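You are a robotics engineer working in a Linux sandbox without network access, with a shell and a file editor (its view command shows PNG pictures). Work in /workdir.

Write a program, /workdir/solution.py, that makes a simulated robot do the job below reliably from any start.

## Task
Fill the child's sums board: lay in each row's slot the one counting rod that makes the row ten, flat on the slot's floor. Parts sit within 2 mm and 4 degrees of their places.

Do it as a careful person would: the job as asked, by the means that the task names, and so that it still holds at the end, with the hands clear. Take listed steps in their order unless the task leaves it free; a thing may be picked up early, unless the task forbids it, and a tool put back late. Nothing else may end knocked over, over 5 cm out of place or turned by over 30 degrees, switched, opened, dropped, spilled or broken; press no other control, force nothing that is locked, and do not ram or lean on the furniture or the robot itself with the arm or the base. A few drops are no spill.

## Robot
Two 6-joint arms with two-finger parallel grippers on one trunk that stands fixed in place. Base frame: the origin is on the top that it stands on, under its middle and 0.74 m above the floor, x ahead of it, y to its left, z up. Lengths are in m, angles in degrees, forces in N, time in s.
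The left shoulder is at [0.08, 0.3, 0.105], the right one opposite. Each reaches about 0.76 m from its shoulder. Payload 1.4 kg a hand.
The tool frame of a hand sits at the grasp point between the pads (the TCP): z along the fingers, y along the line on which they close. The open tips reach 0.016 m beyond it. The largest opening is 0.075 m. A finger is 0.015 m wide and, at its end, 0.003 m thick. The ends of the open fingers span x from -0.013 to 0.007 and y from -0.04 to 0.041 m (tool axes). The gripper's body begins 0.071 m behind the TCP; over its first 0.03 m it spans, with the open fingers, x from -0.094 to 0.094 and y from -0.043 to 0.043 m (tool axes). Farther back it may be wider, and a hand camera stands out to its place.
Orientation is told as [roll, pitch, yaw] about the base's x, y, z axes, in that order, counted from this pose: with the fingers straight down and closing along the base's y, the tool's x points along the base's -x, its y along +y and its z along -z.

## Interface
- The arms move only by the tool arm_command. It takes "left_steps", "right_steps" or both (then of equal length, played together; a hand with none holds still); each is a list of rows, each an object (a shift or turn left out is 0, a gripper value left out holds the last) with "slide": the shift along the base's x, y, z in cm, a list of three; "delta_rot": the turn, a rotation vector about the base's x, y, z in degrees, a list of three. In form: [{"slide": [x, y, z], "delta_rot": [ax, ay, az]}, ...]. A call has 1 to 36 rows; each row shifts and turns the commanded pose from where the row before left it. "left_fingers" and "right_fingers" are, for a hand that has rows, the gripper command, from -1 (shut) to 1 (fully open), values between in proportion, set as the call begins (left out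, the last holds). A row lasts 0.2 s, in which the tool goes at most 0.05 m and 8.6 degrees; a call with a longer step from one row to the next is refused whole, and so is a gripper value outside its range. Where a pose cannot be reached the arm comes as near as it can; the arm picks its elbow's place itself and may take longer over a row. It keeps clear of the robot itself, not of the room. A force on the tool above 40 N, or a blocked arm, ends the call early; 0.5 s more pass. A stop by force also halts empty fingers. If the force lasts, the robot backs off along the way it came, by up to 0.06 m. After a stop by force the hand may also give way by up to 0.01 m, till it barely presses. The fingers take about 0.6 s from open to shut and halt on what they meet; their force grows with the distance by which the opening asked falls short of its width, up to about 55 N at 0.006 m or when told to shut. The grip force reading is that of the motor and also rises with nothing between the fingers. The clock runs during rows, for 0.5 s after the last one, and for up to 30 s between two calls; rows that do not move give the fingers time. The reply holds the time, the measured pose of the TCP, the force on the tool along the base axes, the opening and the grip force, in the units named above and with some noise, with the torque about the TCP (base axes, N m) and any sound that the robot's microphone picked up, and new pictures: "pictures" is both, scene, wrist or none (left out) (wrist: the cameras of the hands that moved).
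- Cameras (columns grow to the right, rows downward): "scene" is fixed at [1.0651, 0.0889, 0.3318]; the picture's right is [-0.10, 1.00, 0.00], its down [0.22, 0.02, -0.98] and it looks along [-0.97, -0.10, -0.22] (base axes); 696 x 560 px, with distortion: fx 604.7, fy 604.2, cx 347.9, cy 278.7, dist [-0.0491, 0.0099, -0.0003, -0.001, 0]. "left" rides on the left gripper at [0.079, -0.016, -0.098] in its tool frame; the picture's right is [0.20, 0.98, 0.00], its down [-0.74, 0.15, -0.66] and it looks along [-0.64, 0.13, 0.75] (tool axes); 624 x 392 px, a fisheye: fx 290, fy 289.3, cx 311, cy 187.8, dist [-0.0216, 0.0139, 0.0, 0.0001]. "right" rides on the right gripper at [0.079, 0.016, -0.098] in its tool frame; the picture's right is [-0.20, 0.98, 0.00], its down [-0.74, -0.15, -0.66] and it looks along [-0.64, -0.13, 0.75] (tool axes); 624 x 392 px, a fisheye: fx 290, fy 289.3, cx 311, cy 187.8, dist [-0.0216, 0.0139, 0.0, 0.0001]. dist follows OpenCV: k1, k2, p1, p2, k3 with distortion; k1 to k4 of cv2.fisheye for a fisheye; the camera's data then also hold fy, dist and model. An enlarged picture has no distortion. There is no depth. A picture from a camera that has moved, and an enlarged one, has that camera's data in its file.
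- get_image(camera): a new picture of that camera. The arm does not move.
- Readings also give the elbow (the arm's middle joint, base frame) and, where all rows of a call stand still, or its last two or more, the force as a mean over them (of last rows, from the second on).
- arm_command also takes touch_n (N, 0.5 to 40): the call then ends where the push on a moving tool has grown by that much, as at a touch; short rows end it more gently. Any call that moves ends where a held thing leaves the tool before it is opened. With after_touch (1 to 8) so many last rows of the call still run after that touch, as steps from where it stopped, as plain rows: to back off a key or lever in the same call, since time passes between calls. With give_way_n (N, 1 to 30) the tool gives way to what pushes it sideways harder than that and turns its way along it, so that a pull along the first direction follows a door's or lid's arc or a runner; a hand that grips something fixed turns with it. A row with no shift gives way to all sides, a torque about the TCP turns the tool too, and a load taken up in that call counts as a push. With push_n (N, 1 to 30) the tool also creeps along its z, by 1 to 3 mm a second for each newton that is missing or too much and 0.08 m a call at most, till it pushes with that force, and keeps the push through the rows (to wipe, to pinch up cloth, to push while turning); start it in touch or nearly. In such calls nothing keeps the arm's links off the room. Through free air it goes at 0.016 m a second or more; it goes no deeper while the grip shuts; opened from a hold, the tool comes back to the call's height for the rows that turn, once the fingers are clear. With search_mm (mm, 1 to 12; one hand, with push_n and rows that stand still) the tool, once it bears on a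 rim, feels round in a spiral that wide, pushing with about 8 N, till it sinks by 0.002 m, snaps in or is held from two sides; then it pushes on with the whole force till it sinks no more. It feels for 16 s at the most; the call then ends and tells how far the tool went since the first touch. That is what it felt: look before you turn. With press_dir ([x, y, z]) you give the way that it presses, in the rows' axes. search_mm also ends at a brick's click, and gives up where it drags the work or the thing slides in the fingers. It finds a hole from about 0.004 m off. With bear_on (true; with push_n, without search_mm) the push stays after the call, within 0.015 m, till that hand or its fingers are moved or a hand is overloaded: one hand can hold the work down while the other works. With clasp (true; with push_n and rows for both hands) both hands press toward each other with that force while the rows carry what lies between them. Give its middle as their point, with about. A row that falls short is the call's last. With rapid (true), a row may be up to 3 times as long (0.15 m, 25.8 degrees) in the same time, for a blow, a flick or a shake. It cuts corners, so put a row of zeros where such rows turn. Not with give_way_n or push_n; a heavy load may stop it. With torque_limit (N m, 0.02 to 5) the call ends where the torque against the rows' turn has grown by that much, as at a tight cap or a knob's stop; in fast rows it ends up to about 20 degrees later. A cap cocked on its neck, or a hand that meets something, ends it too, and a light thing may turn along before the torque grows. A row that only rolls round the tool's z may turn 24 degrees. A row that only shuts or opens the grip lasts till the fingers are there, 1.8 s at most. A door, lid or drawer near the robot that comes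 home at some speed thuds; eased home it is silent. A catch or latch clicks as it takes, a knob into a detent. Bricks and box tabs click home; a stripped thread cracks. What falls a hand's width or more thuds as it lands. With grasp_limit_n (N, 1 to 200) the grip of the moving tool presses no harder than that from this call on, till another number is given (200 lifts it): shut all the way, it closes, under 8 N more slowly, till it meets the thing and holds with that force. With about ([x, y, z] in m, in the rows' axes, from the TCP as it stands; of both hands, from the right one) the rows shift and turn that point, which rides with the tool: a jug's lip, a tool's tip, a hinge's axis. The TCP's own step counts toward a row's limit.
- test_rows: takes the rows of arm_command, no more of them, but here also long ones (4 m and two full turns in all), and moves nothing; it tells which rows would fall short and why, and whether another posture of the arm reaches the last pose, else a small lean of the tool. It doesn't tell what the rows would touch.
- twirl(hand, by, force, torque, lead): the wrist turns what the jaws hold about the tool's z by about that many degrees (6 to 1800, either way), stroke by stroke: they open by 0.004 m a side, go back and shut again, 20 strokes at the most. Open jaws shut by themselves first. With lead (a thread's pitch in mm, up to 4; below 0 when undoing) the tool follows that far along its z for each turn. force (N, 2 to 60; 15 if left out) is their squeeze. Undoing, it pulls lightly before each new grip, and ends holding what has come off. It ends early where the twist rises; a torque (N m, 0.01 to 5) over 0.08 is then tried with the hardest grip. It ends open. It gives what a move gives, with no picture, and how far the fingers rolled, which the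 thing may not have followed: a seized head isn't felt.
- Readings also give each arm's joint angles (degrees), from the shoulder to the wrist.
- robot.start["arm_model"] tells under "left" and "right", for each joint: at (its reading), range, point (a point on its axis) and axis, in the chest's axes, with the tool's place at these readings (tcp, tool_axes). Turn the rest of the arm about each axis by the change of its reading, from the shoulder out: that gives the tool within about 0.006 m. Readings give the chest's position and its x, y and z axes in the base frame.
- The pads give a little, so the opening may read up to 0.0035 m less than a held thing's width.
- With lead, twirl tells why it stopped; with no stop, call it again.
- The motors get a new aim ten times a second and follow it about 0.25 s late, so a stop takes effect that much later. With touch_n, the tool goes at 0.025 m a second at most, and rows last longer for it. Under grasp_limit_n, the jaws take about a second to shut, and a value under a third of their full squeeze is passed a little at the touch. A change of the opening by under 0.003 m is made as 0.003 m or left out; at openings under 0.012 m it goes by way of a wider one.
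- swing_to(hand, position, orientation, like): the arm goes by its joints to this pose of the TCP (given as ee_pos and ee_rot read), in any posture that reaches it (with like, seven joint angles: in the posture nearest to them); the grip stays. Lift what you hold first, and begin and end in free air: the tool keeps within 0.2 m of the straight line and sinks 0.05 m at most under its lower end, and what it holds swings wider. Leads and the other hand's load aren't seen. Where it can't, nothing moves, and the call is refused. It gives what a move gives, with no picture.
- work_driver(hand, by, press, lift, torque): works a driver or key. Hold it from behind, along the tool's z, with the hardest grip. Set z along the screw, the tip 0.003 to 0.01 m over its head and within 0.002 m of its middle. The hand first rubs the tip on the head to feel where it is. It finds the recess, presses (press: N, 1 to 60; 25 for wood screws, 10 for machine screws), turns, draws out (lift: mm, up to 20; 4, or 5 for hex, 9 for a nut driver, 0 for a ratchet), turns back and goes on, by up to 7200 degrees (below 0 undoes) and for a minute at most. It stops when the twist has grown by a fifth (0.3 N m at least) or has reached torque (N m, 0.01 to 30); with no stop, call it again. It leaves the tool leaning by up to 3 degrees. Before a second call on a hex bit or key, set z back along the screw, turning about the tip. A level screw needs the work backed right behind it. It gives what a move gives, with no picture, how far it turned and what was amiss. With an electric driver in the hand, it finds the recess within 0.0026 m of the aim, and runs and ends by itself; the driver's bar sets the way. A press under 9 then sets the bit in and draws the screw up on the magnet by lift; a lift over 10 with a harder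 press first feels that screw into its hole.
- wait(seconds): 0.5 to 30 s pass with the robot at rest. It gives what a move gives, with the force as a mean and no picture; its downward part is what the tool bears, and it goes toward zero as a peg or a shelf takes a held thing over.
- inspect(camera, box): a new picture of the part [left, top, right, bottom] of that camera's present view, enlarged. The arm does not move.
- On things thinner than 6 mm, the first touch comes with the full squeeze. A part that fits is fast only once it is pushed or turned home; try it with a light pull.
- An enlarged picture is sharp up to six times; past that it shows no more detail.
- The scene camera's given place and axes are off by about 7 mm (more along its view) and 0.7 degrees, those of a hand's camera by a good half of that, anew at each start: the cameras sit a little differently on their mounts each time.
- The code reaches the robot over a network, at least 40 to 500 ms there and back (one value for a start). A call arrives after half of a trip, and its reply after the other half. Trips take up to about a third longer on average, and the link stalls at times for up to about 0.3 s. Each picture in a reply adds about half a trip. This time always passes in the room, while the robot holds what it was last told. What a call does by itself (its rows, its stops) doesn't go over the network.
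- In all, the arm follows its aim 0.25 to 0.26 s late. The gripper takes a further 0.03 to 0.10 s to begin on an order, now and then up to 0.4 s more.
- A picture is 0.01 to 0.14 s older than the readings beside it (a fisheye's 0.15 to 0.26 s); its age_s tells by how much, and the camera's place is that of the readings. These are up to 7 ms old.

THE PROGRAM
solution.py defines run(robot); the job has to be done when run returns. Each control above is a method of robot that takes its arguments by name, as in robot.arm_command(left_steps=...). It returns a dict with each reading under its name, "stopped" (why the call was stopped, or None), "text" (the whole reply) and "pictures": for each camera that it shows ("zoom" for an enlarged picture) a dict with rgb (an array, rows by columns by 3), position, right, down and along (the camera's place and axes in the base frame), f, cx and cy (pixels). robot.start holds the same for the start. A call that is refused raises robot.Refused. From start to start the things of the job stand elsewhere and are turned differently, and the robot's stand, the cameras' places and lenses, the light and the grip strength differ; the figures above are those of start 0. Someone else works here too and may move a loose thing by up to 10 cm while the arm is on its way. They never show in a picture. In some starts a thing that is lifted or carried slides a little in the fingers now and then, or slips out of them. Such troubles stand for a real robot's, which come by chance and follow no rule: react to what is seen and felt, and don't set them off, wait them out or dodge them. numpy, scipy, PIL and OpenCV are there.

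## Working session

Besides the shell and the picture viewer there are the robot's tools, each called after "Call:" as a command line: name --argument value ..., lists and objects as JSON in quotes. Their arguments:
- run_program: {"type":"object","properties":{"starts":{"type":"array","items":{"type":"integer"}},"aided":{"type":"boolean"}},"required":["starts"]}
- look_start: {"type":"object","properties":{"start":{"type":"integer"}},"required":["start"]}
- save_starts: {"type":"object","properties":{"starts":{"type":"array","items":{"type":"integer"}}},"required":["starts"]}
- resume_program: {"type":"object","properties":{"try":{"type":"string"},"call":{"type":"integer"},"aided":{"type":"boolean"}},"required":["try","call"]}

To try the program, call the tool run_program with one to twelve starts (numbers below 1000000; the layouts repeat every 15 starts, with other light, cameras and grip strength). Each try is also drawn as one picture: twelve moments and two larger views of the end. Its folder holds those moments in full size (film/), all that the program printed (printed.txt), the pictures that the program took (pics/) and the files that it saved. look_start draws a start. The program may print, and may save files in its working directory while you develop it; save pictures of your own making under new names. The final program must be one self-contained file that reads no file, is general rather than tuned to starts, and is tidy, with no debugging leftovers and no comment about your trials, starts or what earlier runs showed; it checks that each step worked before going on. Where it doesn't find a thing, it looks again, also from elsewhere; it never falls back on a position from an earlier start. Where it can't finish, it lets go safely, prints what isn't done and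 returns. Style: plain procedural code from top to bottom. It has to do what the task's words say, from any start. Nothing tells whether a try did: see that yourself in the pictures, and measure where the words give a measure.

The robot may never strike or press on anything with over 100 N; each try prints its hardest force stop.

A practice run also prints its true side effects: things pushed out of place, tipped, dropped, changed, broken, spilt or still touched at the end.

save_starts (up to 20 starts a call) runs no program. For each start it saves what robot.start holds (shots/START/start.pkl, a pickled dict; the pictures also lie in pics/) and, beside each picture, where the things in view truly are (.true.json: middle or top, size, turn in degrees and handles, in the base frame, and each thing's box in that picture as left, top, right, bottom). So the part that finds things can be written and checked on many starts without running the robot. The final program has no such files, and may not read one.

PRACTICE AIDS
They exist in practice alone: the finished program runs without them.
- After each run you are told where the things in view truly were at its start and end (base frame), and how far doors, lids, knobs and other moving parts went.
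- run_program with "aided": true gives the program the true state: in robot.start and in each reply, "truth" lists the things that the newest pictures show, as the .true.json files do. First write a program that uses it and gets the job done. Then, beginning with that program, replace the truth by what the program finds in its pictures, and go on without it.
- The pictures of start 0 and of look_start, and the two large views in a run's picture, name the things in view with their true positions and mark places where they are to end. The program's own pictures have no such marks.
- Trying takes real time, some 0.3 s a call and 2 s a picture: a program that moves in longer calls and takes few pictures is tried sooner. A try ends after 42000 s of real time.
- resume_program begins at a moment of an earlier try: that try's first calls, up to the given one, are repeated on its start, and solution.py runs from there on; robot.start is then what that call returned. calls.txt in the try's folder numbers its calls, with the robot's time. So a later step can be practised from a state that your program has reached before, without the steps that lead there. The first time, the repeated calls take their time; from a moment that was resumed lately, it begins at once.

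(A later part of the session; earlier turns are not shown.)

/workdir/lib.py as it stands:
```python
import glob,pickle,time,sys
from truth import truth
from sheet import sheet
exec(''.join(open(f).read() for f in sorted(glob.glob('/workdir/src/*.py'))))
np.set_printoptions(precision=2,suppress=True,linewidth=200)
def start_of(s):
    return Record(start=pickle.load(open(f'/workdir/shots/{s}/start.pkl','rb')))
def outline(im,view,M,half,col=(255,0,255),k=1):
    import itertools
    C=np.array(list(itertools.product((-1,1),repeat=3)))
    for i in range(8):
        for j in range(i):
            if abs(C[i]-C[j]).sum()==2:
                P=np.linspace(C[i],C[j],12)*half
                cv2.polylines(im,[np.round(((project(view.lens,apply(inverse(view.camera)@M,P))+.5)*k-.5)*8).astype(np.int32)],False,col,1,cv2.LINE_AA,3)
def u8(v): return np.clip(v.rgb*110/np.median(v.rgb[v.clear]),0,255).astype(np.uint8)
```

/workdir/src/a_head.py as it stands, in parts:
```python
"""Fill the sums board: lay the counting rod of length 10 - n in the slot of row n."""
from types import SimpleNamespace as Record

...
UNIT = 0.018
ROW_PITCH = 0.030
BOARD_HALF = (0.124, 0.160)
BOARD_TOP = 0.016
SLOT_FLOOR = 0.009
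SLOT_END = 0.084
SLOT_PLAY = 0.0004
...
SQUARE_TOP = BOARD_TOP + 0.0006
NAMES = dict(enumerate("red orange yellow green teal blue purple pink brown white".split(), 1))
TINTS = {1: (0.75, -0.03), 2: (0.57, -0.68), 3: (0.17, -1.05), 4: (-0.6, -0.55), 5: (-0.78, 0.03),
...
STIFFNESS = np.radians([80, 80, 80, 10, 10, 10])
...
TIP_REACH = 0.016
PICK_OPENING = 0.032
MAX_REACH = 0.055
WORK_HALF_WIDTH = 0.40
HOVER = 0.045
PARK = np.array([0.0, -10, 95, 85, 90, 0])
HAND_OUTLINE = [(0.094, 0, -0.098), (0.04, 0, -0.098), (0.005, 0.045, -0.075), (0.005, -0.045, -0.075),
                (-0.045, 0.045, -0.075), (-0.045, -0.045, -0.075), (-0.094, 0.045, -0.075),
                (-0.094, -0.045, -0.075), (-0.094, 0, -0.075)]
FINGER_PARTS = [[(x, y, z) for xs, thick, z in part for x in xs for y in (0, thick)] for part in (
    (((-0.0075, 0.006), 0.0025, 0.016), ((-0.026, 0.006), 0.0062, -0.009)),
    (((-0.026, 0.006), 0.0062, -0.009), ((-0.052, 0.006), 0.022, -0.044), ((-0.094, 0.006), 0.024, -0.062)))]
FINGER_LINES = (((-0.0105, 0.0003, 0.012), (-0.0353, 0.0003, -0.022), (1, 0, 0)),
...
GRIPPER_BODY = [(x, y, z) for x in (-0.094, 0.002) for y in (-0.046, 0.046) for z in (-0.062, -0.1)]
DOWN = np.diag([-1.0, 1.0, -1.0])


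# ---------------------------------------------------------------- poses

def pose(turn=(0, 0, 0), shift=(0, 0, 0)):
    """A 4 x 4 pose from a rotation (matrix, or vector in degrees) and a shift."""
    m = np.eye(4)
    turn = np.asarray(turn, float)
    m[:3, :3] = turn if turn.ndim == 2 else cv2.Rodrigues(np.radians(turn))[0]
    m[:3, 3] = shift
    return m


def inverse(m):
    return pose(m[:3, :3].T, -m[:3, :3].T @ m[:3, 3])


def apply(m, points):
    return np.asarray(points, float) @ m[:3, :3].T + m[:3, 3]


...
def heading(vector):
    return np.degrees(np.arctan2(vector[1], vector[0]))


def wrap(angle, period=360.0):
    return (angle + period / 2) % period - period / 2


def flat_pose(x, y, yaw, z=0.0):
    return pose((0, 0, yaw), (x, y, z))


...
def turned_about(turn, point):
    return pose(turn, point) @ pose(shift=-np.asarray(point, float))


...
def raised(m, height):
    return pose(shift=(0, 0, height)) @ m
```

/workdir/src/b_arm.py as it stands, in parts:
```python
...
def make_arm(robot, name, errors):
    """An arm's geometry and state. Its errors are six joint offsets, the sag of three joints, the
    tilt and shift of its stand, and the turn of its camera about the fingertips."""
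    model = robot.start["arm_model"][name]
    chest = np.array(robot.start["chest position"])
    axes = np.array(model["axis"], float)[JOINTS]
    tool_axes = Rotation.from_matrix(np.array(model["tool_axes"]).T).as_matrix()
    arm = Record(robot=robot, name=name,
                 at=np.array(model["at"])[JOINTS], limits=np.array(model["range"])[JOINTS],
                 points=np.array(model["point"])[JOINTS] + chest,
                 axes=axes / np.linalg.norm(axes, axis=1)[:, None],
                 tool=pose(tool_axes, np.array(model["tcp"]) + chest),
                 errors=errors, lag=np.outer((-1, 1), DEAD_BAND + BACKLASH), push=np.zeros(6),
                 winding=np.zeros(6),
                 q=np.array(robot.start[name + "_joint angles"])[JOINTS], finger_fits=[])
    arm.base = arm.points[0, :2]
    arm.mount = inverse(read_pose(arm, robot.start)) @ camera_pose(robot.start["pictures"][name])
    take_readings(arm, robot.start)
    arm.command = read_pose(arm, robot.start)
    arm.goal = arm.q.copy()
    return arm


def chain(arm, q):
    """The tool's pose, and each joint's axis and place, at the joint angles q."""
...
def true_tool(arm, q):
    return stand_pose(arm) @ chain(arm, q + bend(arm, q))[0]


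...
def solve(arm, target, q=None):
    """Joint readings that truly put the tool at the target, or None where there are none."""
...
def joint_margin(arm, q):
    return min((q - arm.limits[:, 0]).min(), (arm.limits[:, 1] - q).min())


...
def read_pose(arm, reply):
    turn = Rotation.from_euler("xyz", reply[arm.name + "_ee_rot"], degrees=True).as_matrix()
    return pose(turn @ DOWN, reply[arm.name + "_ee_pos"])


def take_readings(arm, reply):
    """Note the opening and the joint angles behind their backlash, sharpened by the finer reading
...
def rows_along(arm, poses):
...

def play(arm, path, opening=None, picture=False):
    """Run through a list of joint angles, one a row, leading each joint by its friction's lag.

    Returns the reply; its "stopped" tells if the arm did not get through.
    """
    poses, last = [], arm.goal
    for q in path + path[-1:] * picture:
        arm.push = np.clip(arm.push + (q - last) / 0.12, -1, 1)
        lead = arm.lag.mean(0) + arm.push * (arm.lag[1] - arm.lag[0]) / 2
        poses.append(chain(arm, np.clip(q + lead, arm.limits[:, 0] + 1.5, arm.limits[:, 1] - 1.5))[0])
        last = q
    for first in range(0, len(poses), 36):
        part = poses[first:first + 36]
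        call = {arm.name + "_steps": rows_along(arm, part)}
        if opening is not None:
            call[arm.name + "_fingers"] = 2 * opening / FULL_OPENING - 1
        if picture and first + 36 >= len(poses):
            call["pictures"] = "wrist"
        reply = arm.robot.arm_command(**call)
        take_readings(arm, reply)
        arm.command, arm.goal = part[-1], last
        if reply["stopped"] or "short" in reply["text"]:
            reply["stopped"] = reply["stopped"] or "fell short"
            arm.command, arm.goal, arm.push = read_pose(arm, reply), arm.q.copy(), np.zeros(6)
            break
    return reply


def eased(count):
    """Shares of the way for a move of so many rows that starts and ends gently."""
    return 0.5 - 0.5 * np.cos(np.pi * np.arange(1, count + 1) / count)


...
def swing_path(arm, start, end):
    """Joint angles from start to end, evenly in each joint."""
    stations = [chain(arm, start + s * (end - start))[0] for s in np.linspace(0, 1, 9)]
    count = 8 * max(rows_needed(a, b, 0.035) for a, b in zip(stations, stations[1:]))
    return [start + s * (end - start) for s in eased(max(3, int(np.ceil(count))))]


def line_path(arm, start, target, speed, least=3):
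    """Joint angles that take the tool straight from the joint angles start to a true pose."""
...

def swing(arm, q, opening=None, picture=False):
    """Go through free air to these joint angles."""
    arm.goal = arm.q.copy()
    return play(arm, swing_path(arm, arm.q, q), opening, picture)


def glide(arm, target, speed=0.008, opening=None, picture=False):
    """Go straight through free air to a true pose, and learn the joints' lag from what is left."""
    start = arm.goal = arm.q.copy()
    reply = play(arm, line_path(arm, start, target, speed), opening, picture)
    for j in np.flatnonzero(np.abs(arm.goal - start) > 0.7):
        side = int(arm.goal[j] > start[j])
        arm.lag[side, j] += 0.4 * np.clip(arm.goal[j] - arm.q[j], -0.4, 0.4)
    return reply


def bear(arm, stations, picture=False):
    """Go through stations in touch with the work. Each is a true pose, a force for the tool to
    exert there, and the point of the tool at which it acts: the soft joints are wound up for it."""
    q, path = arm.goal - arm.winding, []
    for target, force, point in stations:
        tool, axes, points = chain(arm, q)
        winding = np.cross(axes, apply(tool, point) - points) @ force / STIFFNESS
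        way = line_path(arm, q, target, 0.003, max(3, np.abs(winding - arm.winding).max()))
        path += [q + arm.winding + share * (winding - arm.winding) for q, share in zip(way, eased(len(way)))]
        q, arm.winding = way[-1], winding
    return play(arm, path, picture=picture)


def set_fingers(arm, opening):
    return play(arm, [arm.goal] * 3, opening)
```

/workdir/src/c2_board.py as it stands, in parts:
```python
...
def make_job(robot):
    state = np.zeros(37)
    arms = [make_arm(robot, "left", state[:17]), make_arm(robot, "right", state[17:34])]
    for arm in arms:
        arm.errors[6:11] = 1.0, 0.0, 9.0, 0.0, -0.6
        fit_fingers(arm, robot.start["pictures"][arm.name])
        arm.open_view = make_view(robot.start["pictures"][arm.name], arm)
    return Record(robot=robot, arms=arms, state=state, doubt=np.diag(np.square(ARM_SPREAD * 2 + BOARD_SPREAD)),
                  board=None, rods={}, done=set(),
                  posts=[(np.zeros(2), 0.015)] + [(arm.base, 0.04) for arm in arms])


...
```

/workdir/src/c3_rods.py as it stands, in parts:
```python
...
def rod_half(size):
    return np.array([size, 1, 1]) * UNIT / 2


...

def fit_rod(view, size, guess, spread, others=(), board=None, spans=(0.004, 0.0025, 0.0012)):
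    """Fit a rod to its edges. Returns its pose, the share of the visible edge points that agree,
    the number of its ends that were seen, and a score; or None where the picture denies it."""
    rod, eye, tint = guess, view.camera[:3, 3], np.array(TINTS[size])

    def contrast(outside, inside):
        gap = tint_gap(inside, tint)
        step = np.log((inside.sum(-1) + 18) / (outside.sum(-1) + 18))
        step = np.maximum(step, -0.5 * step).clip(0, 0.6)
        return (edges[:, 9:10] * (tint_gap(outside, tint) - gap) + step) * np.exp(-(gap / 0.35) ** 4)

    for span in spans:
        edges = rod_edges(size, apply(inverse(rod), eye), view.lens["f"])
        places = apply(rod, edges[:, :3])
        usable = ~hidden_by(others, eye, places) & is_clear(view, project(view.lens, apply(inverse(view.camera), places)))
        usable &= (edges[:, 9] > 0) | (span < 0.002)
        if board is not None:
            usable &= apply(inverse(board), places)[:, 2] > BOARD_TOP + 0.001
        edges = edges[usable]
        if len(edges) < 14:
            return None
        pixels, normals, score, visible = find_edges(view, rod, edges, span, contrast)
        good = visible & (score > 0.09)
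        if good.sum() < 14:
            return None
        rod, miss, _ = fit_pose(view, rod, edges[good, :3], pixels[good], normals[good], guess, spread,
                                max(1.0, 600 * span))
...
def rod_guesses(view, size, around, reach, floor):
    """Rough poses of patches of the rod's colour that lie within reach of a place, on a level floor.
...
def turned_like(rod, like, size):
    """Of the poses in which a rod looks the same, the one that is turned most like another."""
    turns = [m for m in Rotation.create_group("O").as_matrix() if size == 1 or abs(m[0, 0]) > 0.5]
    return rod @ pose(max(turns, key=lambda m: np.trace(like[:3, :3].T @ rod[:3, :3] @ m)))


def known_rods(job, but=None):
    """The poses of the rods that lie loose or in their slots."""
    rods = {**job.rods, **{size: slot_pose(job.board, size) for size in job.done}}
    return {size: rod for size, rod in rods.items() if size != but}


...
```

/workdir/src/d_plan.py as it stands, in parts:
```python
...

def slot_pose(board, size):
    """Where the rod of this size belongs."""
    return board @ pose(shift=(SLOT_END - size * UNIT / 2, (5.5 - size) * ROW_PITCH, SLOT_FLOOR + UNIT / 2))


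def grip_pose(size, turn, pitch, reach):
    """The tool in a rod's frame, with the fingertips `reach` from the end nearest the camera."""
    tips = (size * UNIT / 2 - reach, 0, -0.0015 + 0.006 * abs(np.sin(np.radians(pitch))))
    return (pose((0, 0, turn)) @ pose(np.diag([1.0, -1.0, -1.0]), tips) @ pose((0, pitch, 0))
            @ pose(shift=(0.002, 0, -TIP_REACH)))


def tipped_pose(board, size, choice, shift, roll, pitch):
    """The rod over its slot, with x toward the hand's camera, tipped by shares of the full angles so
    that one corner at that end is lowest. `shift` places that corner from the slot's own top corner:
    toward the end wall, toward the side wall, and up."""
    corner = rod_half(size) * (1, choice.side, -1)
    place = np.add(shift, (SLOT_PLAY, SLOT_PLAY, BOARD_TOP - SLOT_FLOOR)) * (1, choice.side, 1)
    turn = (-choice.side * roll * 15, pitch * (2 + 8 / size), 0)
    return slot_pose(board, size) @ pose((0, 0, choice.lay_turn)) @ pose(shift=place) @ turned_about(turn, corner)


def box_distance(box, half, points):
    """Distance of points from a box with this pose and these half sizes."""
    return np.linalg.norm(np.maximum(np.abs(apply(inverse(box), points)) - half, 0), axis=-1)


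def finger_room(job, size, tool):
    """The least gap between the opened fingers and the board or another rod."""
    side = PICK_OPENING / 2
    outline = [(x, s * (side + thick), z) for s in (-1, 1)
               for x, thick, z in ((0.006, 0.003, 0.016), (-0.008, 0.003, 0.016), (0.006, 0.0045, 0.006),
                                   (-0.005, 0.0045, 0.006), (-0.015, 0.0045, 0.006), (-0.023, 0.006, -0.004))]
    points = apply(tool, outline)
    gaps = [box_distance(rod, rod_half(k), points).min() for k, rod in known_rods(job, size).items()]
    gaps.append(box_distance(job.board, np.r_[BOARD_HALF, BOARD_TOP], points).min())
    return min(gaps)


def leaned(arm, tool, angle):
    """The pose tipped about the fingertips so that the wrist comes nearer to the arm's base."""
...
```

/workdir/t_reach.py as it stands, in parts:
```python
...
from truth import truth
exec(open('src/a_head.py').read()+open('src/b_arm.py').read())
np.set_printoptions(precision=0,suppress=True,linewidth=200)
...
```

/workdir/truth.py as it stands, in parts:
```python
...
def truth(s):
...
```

View /workdir/v/a.png

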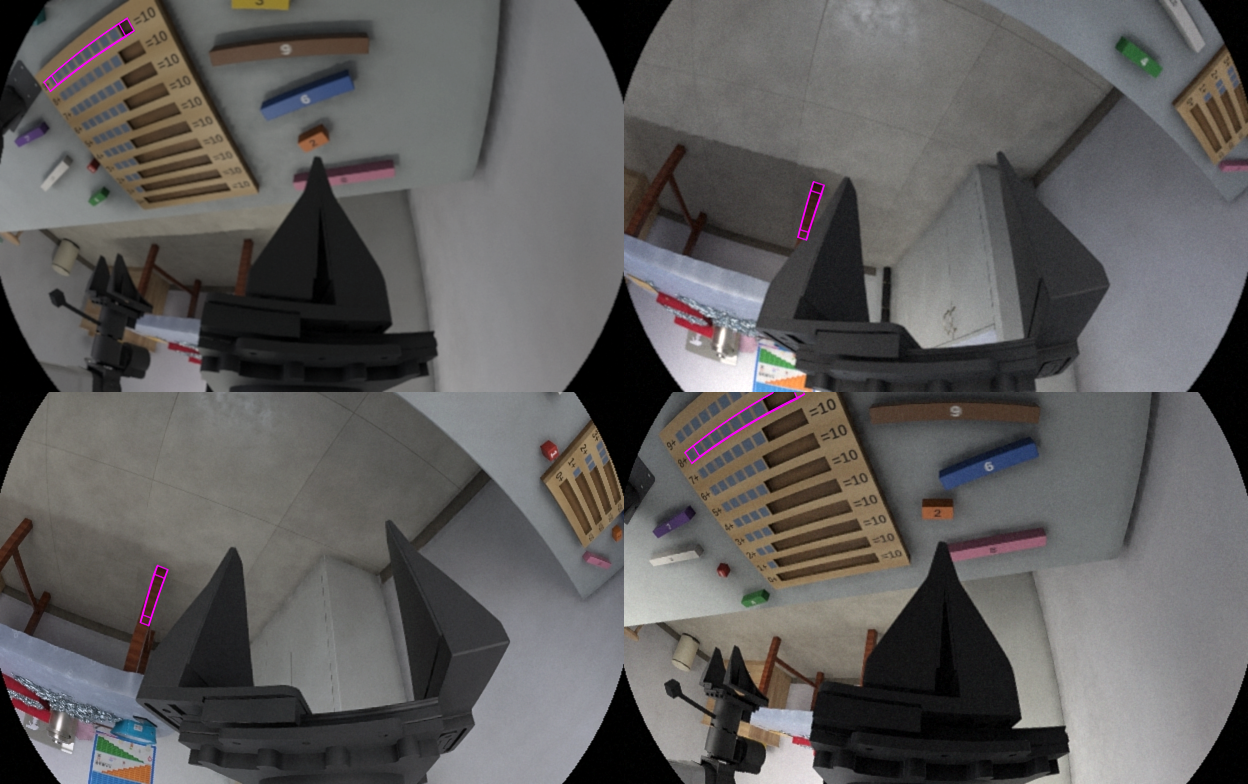

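```bash
cd /workdir && cp -r src src_v1 && python - <<'E'
s=open('src/a_head.py').read()
a=s.index("WORK_HALF_WIDTH");b=s.index("FINGER_PARTS")
s=s[:a]+'''HOVER = 0.045
PARK = np.array([0.0, -15, 55, 85, 90, 0])
LOOK = np.array([0.0, -10, 95, 85, 90, 0])
BASE_HALF = np.array([0.035, 0.1, 0.07])
HAND_BALLS = np.array([(x, side * y, z, radius) for side in (-1, 1) for x, y, z, radius in (
    (0, 0.018, 0.012, 0.007), (-0.02, 0.022, -0.03, 0.015), (0.09, 0.02, -0.09, 0.008), (0, 0.03, -0.06, 0.014),
    (-0.04, 0.03, -0.061, 0.015), (-0.079, 0.029, -0.062, 0.017), (-0.026, 0, -0.077, 0.043), (-0.044, 0, -0.135, 0.034))])
'''+s[b:]
s=s.replace("NAMES = dict(","WORK_HALF_WIDTH = 0.40\nWORK_FRONT = -0.21\nNAMES = dict(")
s=s.replace("PICK_OPENING = 0.032\n","PICK_OPENING = 0.032\nTIGHT_OPENING = 0.026\n")
s=s.replace("DOWN = np.diag([-1.0, 1.0, -1.0])\n",'''DOWN = np.diag([-1.0, 1.0, -1.0])

# The way into a slot, led by the rod's lowest corner. Each station has that corner's place from the
# slot's top corner (mm toward the end wall, toward the side wall, up), the shares of the full roll
# and pitch, the force along those same axes (N), and where it acts (1 at the end, 0 at the middle).
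INSERTION = [((-4, -6, -6), 1, 1, (0, 0, 0), 1),     # dip the corner into the slot
             ((-4, -6, -3), 1, 1, (0, 0, -5), 1),
             ((1, -6, -3), 1, 1, (4.5, 0, -5), 1),   # slide to the end wall
             ((1, -6, -3), 1, 0, (3, 0, -6), 0),     # lower the other end
             ((0, 1, -5), 1, 0, (1, 4, -5), 0),      # slide to the side wall
             ((0, 0, -7), 0, 0, (0, 2, -8), 0),      # roll flat onto the floor
             ((0, 0, -9), 0, 0, (0, 0, 0), 0)]
''')
s+='''def box_distance(box, half, points):
    """Distance of points from a box with this pose and these half sizes; below zero inside it."""
    beyond = np.abs(apply(inverse(box), points)) - half
    return np.linalg.norm(np.maximum(beyond, 0), axis=-1) + np.minimum(beyond.max(-1), 0)


def segment_distance(start, end, points):
    way = np.subtract(end, start)
    shares = np.clip((points - start) @ way / (way @ way), 0, 1)
    return np.linalg.norm(points - start - shares[:, None] * way, axis=1)


'''
open('src/a_head.py','w').write(s)

s=open('src/b_arm.py').read()
s=s.replace("                 winding=np.zeros(6),\n","")
s=s.replace("    arm.base = arm.points[0, :2]\n","    arm.base, arm.parked_joints = arm.points[0, :2], chain(arm, PARK)[2]\n")
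s=s.replace('''            arm.command, arm.goal, arm.push = read_pose(arm, reply), arm.q.copy(), np.zeros(6)
''','''            settle(arm, reply)
''')
s=s.replace('''def play(arm, path''','''def settle(arm, reply):
    """After a stop the commanded pose is unknown: set it to where the arm has got to."""
    name = arm.name
    arm.command = read_pose(arm, reply)
    try:
        take_readings(arm, arm.robot.swing_to(
            hand=name, position=list(reply[name + "_ee_pos"]), orientation=list(reply[name + "_ee_rot"]),
            like=list(reply[name + "_joint angles"])))
    except arm.robot.Refused:
        pass
    arm.goal, arm.push = arm.q.copy(), np.zeros(6)
    reply["pictures"] = {}


def play(arm, path''')
a=s.index('def swing(arm');b=s.index('def glide')
s=s[:a]+'''def swing(arm, stations, opening=None, picture=False):
    """Go through free air by way of these joint angles."""
    arm.goal = arm.q.copy()
    path = [q for start, end in zip([arm.q] + stations, stations) for q in swing_path(arm, start, end)]
    return play(arm, path, opening, picture)


'''+s[b:]
a=s.index('def bear(');b=s.index('def set_fingers')
s=s[:a]+'''def winding(arm, q, force, point):
    """How far the soft joints must be led past q for a point of the tool to exert a force."""
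    tool, axes, points = chain(arm, q)
    return np.cross(axes, apply(tool, point) - points) @ force / STIFFNESS


def bear(arm, stations):
    """Go through stations in touch with the work: each a true pose, a force and its point."""
    arm.goal = arm.q.copy()
    start, before, path = arm.q, np.zeros(6), []
    for target, force, point in stations:
        after = winding(arm, start, force, point)
        way = line_path(arm, start, target, 0.004, max(3, np.abs(after - before).max()))
        path += [q + before + share * (after - before) for q, share in zip(way, eased(len(way)))]
        start, before = way[-1], after
    return play(arm, path)


'''+s[b:]
open('src/b_arm.py','w').write(s)

s=open('src/c2_board.py').read()
s=s.replace('''board=None, rods={}, done=set(),
                  posts=[(np.zeros(2), 0.015)] + [(arm.base, 0.04) for arm in arms])''','''board=None, rods={}, done=set(), failed_grips=[], empty_places=[])''')
open('src/c2_board.py','w').write(s)

s=open('src/c3_rods.py').read()
s=s.replace("others=(), board=None, spans","others=(), spans").replace('''        if board is not None:
            usable &= apply(inverse(board), places)[:, 2] > BOARD_TOP + 0.001
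''','')
a=s.index('def known_rods')
s=s[:a]+'''def slot_pose(board, size):
    """Where the rod of this size belongs."""
    return board @ pose(shift=(SLOT_END - size * UNIT / 2, (5.5 - size) * ROW_PITCH, SLOT_FLOOR + UNIT / 2))


def known_rods(job, but=None):
    """The poses of the rods that lie loose or in their slots."""
    rods = {**job.rods, **{size: slot_pose(job.board, size) for size in job.done}}
    return {size: rod for size, rod in rods.items() if size != but}


def known_boxes(job, but=None):
    """The board and the rods, each as a pose and half sizes."""
    return [(job.board, np.r_[BOARD_HALF, BOARD_TOP])] + [(rod, rod_half(k)) for k, rod in known_rods(job, but).items()]


def rod_axis(size):
    return np.outer(np.linspace(-1, 1, size), ((size - 1) * UNIT / 2, 0, 0))


def gap_beside(boxes, size, rod):
    """How far a rod's axis stays from these boxes, as seen from above."""
    return min(box_distance(box, half, apply(rod, rod_axis(size)) * (1, 1, 0) + (0, 0, box[2, 3])).min()
               for box, half in boxes)


def see_loose_rod(job, view, size, may_lean=True):
    """The best fit of a rod within this picture, or None. It lies flat on the table, unless it has
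    come down on the board or on another rod."""
    boxes, expected = known_boxes(job, size), [job.rods[size]] if size in job.rods else []

    def guesses_on(floor):
        places = [(guess, apply(inverse(job.board), guess[:3, 3]))
                  for guess in rod_guesses(view, size, view.camera[:2, 3], 0.33, floor)]
        return [guess for guess, (x, y, _) in places if abs(x) < WORK_HALF_WIDTH + 0.08 and WORK_FRONT < y < 0.36]

    low = guesses_on(0)
    flat = low + [flat_pose(*rod[:2, 3], heading(rod[:3, 0]), UNIT / 2) for rod in expected]
    fits = [fit_rod(view, size, guess, [0.5, 0.5, 15, 0.02, 0.02, 0.002], boxes)
            for guess in flat if gap_beside(boxes, size, guess) > 0]
    best = max(filter(None, fits), key=lambda fit: fit.score, default=None)
    if not may_lean or (best and best.share > 0.85 and best.ends == 2):
        return best
    tilt = min(20, 60 / size)
    fits = [fit_rod(view, size, guess @ pose(turn), [15, tilt, 15, 0.02, 0.02, 0.008], boxes, (0.005, 0.004, 0.0025, 0.0015, 0.0012))
            for guess in expected + low + guesses_on(0.013) + guesses_on(0.026) if gap_beside(boxes, size, guess) < UNIT
            for turn in ((0, 0, 0), (0, -tilt, 0), (0, tilt, 0), (-30, 0, 0), (30, 0, 0))]
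    fits = [fit for fit in fits if fit and fit.share > 0.72 and (best is None or fit.score > 1.15 * best.score)]
    best = max(fits, key=lambda fit: fit.score, default=best)
    if best:
        best.pose = turned_like(best.pose, flat_pose(0, 0, heading(best.pose[:3, 0])), size)
    return best


def is_seated(job, view, board, size):
    """Whether the picture shows the rod just where it would be on its slot's floor."""
    moved = board @ inverse(job.board)
    boxes = [(moved @ box, half) for box, half in known_boxes(job, size)]
    fit = fit_rod(view, size, slot_pose(board, size), [0.5, 0.1, 0.1, 0.0003, 0.0003, 0.0003], boxes, (0.0019, 0.0012))
    return fit is not None and fit.share > 0.7 and np.linalg.norm((fit.pose - slot_pose(board, size))[:3, 3]) < 0.0015


'''
open('src/c3_rods.py','w').write(s)
E
cat > src/d1_room.py <<'E'
# ---------------------------------------------------------------- keeping clear

def robot_room(job, arm, q, balls=HAND_BALLS):
    """The least gap between balls that ride on the tool and the robot's pole, bases and upper arms."""
    tool, _, joints = chain(arm, q)
    points = np.r_[apply(tool, balls[:, :3]), apply(true_tool(arm, q), balls[:, :3])]
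    gaps = [segment_distance((0, 0, 0), (0, 0, 0.041), points) - 0.049, np.hypot(points[:, 0], points[:, 1]) - 0.019]
    for other in job.arms:
        shoulder, elbow = (joints if other is arm else other.parked_joints)[1:3]
        gaps += [box_distance(flat_pose(*other.base, 0), BASE_HALF, points),
                 np.linalg.norm(points - shoulder, axis=1) - 0.046, segment_distance(shoulder, elbow, points) - 0.033]
    return (np.min(gaps, axis=0) - np.tile(balls[:, 3], 2)).min()


def outreach(job, tool, balls=HAND_BALLS):
    """How far the hand stands out sideways beyond the job's own part of the table."""
    return (np.abs(apply(inverse(job.board) @ tool, balls[:, :3])[:, 0]) + balls[:, 3]).max() - WORK_HALF_WIDTH


def with_load(size, held):
    return np.r_[HAND_BALLS, np.c_[apply(held, rod_axis(size)), np.full(size, 0.011)]]


def free_room(job, arm, q, balls, boxes):
    """The least gap to anything on a way through the air."""
    tool = true_tool(arm, q)
    points = apply(tool, balls[:, :3])
    gaps = np.min([points[:, 2] - UNIT] + [box_distance(box, half, points) for box, half in boxes], axis=0)
    front = apply(inverse(job.board), tool[:3, 3])[1] - WORK_FRONT - 0.03 if len(balls) > len(HAND_BALLS) else np.inf
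    return min((gaps - balls[:, 3]).min(), robot_room(job, arm, q, balls), 0.05 - outreach(job, tool, balls), front)


def leaned(arm, tool, angle):
    """The pose tipped about the fingertips so that the wrist comes nearer to the arm's base."""
    tips = apply(tool, (0, 0, TIP_REACH))
    out = (tips[:2] - arm.base) / np.linalg.norm(tips[:2] - arm.base)
    return turned_about((angle * out[1], -angle * out[0], 0), tips) @ tool


def within_reach(arm, tool, most_lean=30, q=None, margin=5):
    """Joint angles for the pose, leaned by no more than it takes; or None."""
    for angle in range(0, most_lean + 1, 3):
        found = solve(arm, leaned(arm, tool, angle), q)
        if found is not None and joint_margin(arm, found) >= margin:
            return found
        if found is not None and found[3] < arm.limits[3, 1] - margin:
            break
    return None


def detours(arm, start, end):
    """Lists of joint angles to pass through between two postures, the plainest first."""
    def lifted(q, height):
        return within_reach(arm, raised(true_tool(arm, q), height), q=q)

    middle = (start + end) / 2
    yield []
    for height in (0.03, 0.07, 0.11):
        yield [lifted(middle, height)]
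        yield [lifted(start, height), lifted(end, height)]
    for open_posture in ((5, 110, 65), (25, 85, 70), (0, 100, 80), (45, 55, 75)):
        first, between, last = (np.r_[q[0], open_posture, 90, q[5]] for q in (start, middle, end))
        yield from ([between], [first], [last], [first, last])


def route(job, arm, start, end, balls=HAND_BALLS, but=None):
    """The joint angles to pass through for a clear way from start to end, and how much less room
    than wanted it leaves at its tightest."""
    boxes = known_boxes(job, but)
    wanted = min(0.018, *(free_room(job, arm, q, balls, boxes) for q in (start, end))) - 0.003
    found = []
    for detour in detours(arm, start, end):
        if any(q is None for q in detour):
            continue
        stations = [start] + detour + [end]
        room = min(free_room(job, arm, q, balls, boxes) for a, b in zip(stations, stations[1:])
                   for q in np.linspace(a, b, 3 + int(np.abs(b - a).max() / 6))[1:])
        found.append((stations[1:], wanted - room))
        if room >= wanted:
            break
    return min(found, key=lambda option: option[1])


def can_do(arm, stations):
    """Ask the robot whether the arm gets through these joint angles in turn."""
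    legs = list(zip([arm.q] + stations, stations))
    step = max(12, sum(np.abs(b - a).max() for a, b in legs) / (35 - len(legs)))
    path = [q for a, b in legs for q in np.linspace(a, b, 2 + int(np.abs(b - a).max() / step))[1:]]
    try:
        reply = arm.robot.test_rows(**{arm.name + "_steps": rows_along(arm, [chain(arm, q)[0] for q in path])})
    except arm.robot.Refused:
        return False
    return "short" not in reply["text"]


def travel(job, arm, q, balls=HAND_BALLS, opening=None, picture=False):
    """Go by a clear way to these joint angles."""
    return swing(arm, [q] if job.board is None else route(job, arm, arm.q, q, balls)[0], opening, picture)


def park(job, but=None):
    for arm in job.arms:
        if arm is not but and np.abs(arm.q - PARK).max() > 3:
            travel(job, arm, PARK)


E
git mv 2>/dev/null; rm src/d_plan.py; cat > src/d2_plan.py <<'E'
# ---------------------------------------------------------------- choosing a grip

def grip_pose(size, pitch, reach, roll=0):
    """The tool in a rod's frame, with the camera toward +x and the fingertips `reach` from that end."""
    tips = (size * UNIT / 2 - reach, 0, 0.006 * np.abs(np.sin(np.radians([pitch, roll]))).sum() - 0.001)
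    return (pose((roll, 0, 0), tips) @ pose(np.diag([1.0, -1.0, -1.0])) @ pose((0, pitch, 0))
            @ pose(shift=(0.002, 0, -TIP_REACH)))


def tipped_pose(board, size, way, shift, roll=1, pitch=1):
    """The rod over its slot, tipped by shares of the full angles so that one corner at the camera's
    end is lowest. `shift` places that corner as in INSERTION."""
    corner = rod_half(size) * (1, way.side, -1)
    place = (np.array(shift) / 1000 + (SLOT_PLAY, SLOT_PLAY, BOARD_TOP - SLOT_FLOOR)) * (1, way.side, 1)
    turn = (-way.side * roll * 15, pitch * (2 + 8 / size), 0)
    return slot_pose(board, size) @ pose((0, 0, way.turn), (0, 0, 0)) @ pose(shift=place) @ turned_about(turn, corner)


def insertion_stations(board, size, way, held):
    axes = tipped_pose(board, size, way, (0, 0, 0), 0, 0)[:3, :3] * (1, way.side, 1)
    return [(tipped_pose(board, size, way, shift, roll, pitch) @ inverse(held), axes @ force,
             apply(held, rod_half(size) * (along, 0, -1))) for shift, roll, pitch, force, along in INSERTION]


def finger_room(boxes, tool, opening):
    """The least gap between the opened fingers and these boxes."""
    outline = [(x, side * (opening / 2 + y), z) for side in (-1, 1)
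               for x, y, z in ((0.006, 0.003, 0.016), (-0.008, 0.003, 0.016), (0, 0, 0.016), (0.006, 0.0045, 0.006),
                               (-0.005, 0.0045, 0.006), (-0.015, 0.0045, 0.006), (-0.023, 0.006, -0.004))]
    return min(box_distance(box, half, apply(tool, outline)).min() for box, half in boxes)


def strain(job, arm, tool):
    """How awkward a pose is for an arm; infinite where it is out of reach."""
    q = within_reach(arm, tool, 0) if np.linalg.norm(tool[:2, 3] - arm.base) < 0.68 else None
    room = -1 if q is None else robot_room(job, arm, q)
    if room < -0.01:
        return np.inf
    return (max(0, 0.03 - room) * 200 + max(0, 0.008 - room) * 600 + max(0, 14 - joint_margin(arm, q)) * 0.3
            + max(0, outreach(job, tool)) * 150)


def laying_ways(job, size):
    """The ways in which an arm can lay the rod in its slot, the best first."""
    ways = []
    for arm, pitch, turn in product(job.arms, PITCHES, (0, 180)):
        grip = grip_pose(size, pitch, min(size * UNIT / 2, MAX_REACH))
        level = strain(job, arm, raised(slot_pose(job.board, size), 0.005) @ pose((0, 0, turn)) @ grip)
        for side in (-1, 1) if np.isfinite(level) else ():
            way = Record(arm=arm, pitch=pitch, turn=turn, side=side, grip=grip)
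            way.cost = 0.7 * level + 0.5 * strain(job, arm, tipped_pose(job.board, size, way, (0, 0, 15)) @ grip)
            ways.append(way)
    return sorted((way for way in ways if np.isfinite(way.cost)), key=lambda way: way.cost)


def grip_choices(job, size, ways):
    """All ways to take a rod, the best first. Those with no `way` into the slot only serve to shift
    the rod to a handier place."""
    rod, boxes, length = job.rods[size], known_boxes(job, size), size * UNIT
    middle = min(length / 2, MAX_REACH)
    reaches = [middle] + [r for r in (0.04, 0.025, 0.012, 0.09, length - 0.03, length - 0.012)
                          if abs(r - middle) > 0.006 and 0.005 < r < length - 0.005]
    choices = []
    for arm, turn, pitch, reach, roll in product(job.arms, range(0, 360, 90 if size == 1 else 180), PITCHES, reaches, ROLLS):
        plain = abs(pitch) * 0.12 + abs(roll) * 0.2 + (roll / 8) ** 2 + abs(middle - reach) * 80
        if choices and plain > min(choice.cost for choice in choices) + 8:
            continue
        taking = pose((0, 0, turn)) @ grip_pose(size, pitch, reach, roll)
        cost = plain + strain(job, arm, rod @ taking)
        if not np.isfinite(cost):
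            continue
        room = finger_room(boxes, rod @ taking, PICK_OPENING)
        opening = np.clip(PICK_OPENING + 2 * (room - 0.004), TIGHT_OPENING, PICK_OPENING)
        cost += max(0, 0.006 - room) * 1000 + max(0, 0.001 - finger_room(boxes, rod @ taking, opening)) * 6000
        cost += sum(3 + 5 * (other == pitch) for *same, other in job.failed_grips if same == [size, arm.name, turn])
        grip = dict(arm=arm, turn=turn, pitch=pitch, reach=reach, roll=roll, opening=opening, taking=taking)
        choices.append(Record(**grip, way=None, cost=cost + 22))
        for way in ways if 0.15 * length < reach < middle + 0.001 else ():
            if way.arm is arm and way.pitch == pitch:
                turned = abs(wrap(heading(rod[:3, 0]) + turn - heading(job.board[:3, 0]) - way.turn)) > 45
                choices.append(Record(**grip, way=way, cost=cost + way.cost + 3 * turned))
    return sorted(choices, key=lambda choice: choice.cost)


def free_spots(job, size):
    """Places on the table where the rod would lie well clear of everything, the handiest first."""
    boxes = known_boxes(job, size) + [(flat_pose(*arm.base, 0), BASE_HALF + 0.02) for arm in job.arms]
    boxes.append((np.eye(4), np.full(3, 0.08)))
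    spots = []
    for x, y, yaw in product(np.arange(-0.33, 0.34, 0.03), np.arange(-0.13, 0.24, 0.03), (0, 90, 45, 135)):
        spot = job.board @ flat_pose(x, y, yaw, UNIT / 2)
        ends = apply(flat_pose(x, y, yaw), rod_axis(size))
        if np.abs(ends[:, 0]).max() < WORK_HALF_WIDTH - 0.03 and ends[:, 1].min() > WORK_FRONT + 0.05:
            gap = gap_beside(boxes, size, spot)
            nearest = min(np.linalg.norm(spot[:2, 3] - arm.base) for arm in job.arms)
            spots += [(abs(nearest - 0.3) - min(gap, 0.05) + 0.02 * (yaw != 0), len(spots), spot)] * int(gap > 0.028)
    return [spot for _, _, spot in sorted(spots)]


def choose_spot(job, size, arm, grip, spots, ways):
    """The pose at which to set down a rod that is held with this grip, so that it can be taken
    anew for its slot; or None."""
    found = []
    for spot, turn in product(spots, (0, 180)):
        cost = strain(job, arm, spot @ pose((0, 0, turn)) @ grip)
        if np.isfinite(cost):
            cost += min(way.cost - ways[0].cost + strain(job, way.arm, spot @ pose((0, 0, other)) @ way.grip)
                        for way in ways[:8] for other in (0, 180))
            found.append((cost, len(found), spot @ pose((0, 0, turn))))
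            if cost < 3 or len(found) > 60:
                break
    return min(found)[2] if found and np.isfinite(min(found)[0]) else None


def rehearsal(job, size, choice):
    """The joint angles of the whole move with this grip, or None where a part of it can't be done."""
    arm, grip = choice.arm, grip_pose(size, choice.pitch, choice.reach)
    taking = job.rods[size] @ choice.taking
    choice.hover, down = within_reach(arm, raised(taking, HOVER)), within_reach(arm, raised(taking, -0.003), 0)
    if choice.way:
        over = within_reach(arm, tipped_pose(job.board, size, choice.way, (-4, -6, 30)) @ grip)
        stations = insertion_stations(job.board, size, choice.way, inverse(grip))
    else:
        over = within_reach(arm, raised(choice.spot @ grip, HOVER))
        stations = [(raised(choice.spot @ grip, -0.004), np.zeros(3), np.zeros(3))]
    laying = [within_reach(arm, target, 0, over, 3) for target, _, _ in stations]
    if any(q is None for q in [choice.hover, down, over] + laying):
        return None
    carrying, tight = route(job, arm, choice.hover, over, with_load(size, inverse(grip)), size)
    if tight > 0.01:
        return None
    return (route(job, arm, arm.q, choice.hover)[0] + [down, choice.hover] + carrying
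            + [q + winding(arm, q, force, point) for q, (_, force, point) in zip(laying, stations)])


def choose_grip(job, size):
    """The best grip whose moves the robot says it can make, with the other arm out of the way."""
    ways, spots = laying_ways(job, size), None
    for choice in grip_choices(job, size, ways)[:150] if ways else ():
        arm = choice.arm
        if choice.way is None:
            spots = free_spots(job, size) if spots is None else spots
            choice.spot = choose_spot(job, size, arm, grip_pose(size, choice.pitch, choice.reach), spots, ways)
        stations = rehearsal(job, size, choice) if choice.way or choice.spot is not None else None
        if stations:
            park(job, but=arm)
            if arm.opening > PICK_OPENING + 0.003:
                set_fingers(arm, PICK_OPENING)
            if can_do(arm, stations):
                return choice
    return None


E
sed -i 's/pose((0, 0, way.turn), (0, 0, 0))/pose((0, 0, way.turn))/' src/d2_plan.py
sed -i 's/^from types import/from itertools import product\nfrom types import/; s/^HOVER = 0.045/PITCHES = (0, -8, 8, -16, 16, -24, 24)\nROLLS = (0, -8, 8, -16, 16, -24, 24)\nHOVER = 0.045/' src/a_head.py
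cat > t_plan.py <<'E'
from lib import *
class R:
    class Refused(Exception): pass
    def __init__(s,st): s.start=st
import lib
lib.park=lambda *a,**k:None;lib.set_fingers=lambda *a:None;lib.can_do=lambda *a:True
for s in map(int,sys.argv[1:]):
    job=make_job(R(start_of(s).start));T=truth(s);job.board=flat_pose(*T[0]);job.rods={k:flat_pose(*T[k],UNIT/2) for k in NAMES};t=time.time();o=[]
    for a in job.arms: a.q=PARK.copy()
    for k in range(10,0,-1):
        c=choose_grip(job,k)
        if c is None: o.append(f'{k}:NONE');continue
        if c.cost>7:
            q=solve(c.arm,job.rods[k]@c.taking)
            o.append(f"{k}:{c.arm.name[0]} c{c.cost:.0f} p{c.pitch} r{c.roll} e{c.reach*1e3:.0f} room{robot_room(job,c.arm,q)*1e3:.0f} "+(f'lay{c.way.cost:.0f}' if c.way else 'MOVE'))
        if c.way is None:
            job.rods[k]=c.spot;c=choose_grip(job,k);o.append(f'-> {c.arm.name[0]} c{c.cost:.0f}')
        del job.rods[k];job.done.add(k)
    print(s,f'{time.time()-t:.0f}s','; '.join(o))
E
(python t_plan.py 0 1 2 3 4 5 6 7 > /tmp/a.txt & python t_plan.py 8 9 10 11 12 13 14 > /tmp/b.txt; wait; cat /tmp/a.txt /tmp/b.txt)
```

```text
0 25s 
1 12s 
2 12s 
3 14s 
4 12s 
5 20s 
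6 27s 
7 25s 
8 13s 5:l c7 p-8 r0 e45 room12 lay0
9 12s 
10 30s 7:r c8 p8 r-8 e55 room11 lay0
11 27s 5:l c8 p-24 r0 e25 room12 lay0
12 29s 3:l c9 p16 r8 e27 room8 lay0
13 12s 
14 25s 7:r c25 p8 r-24 e55 room1 lay0
```

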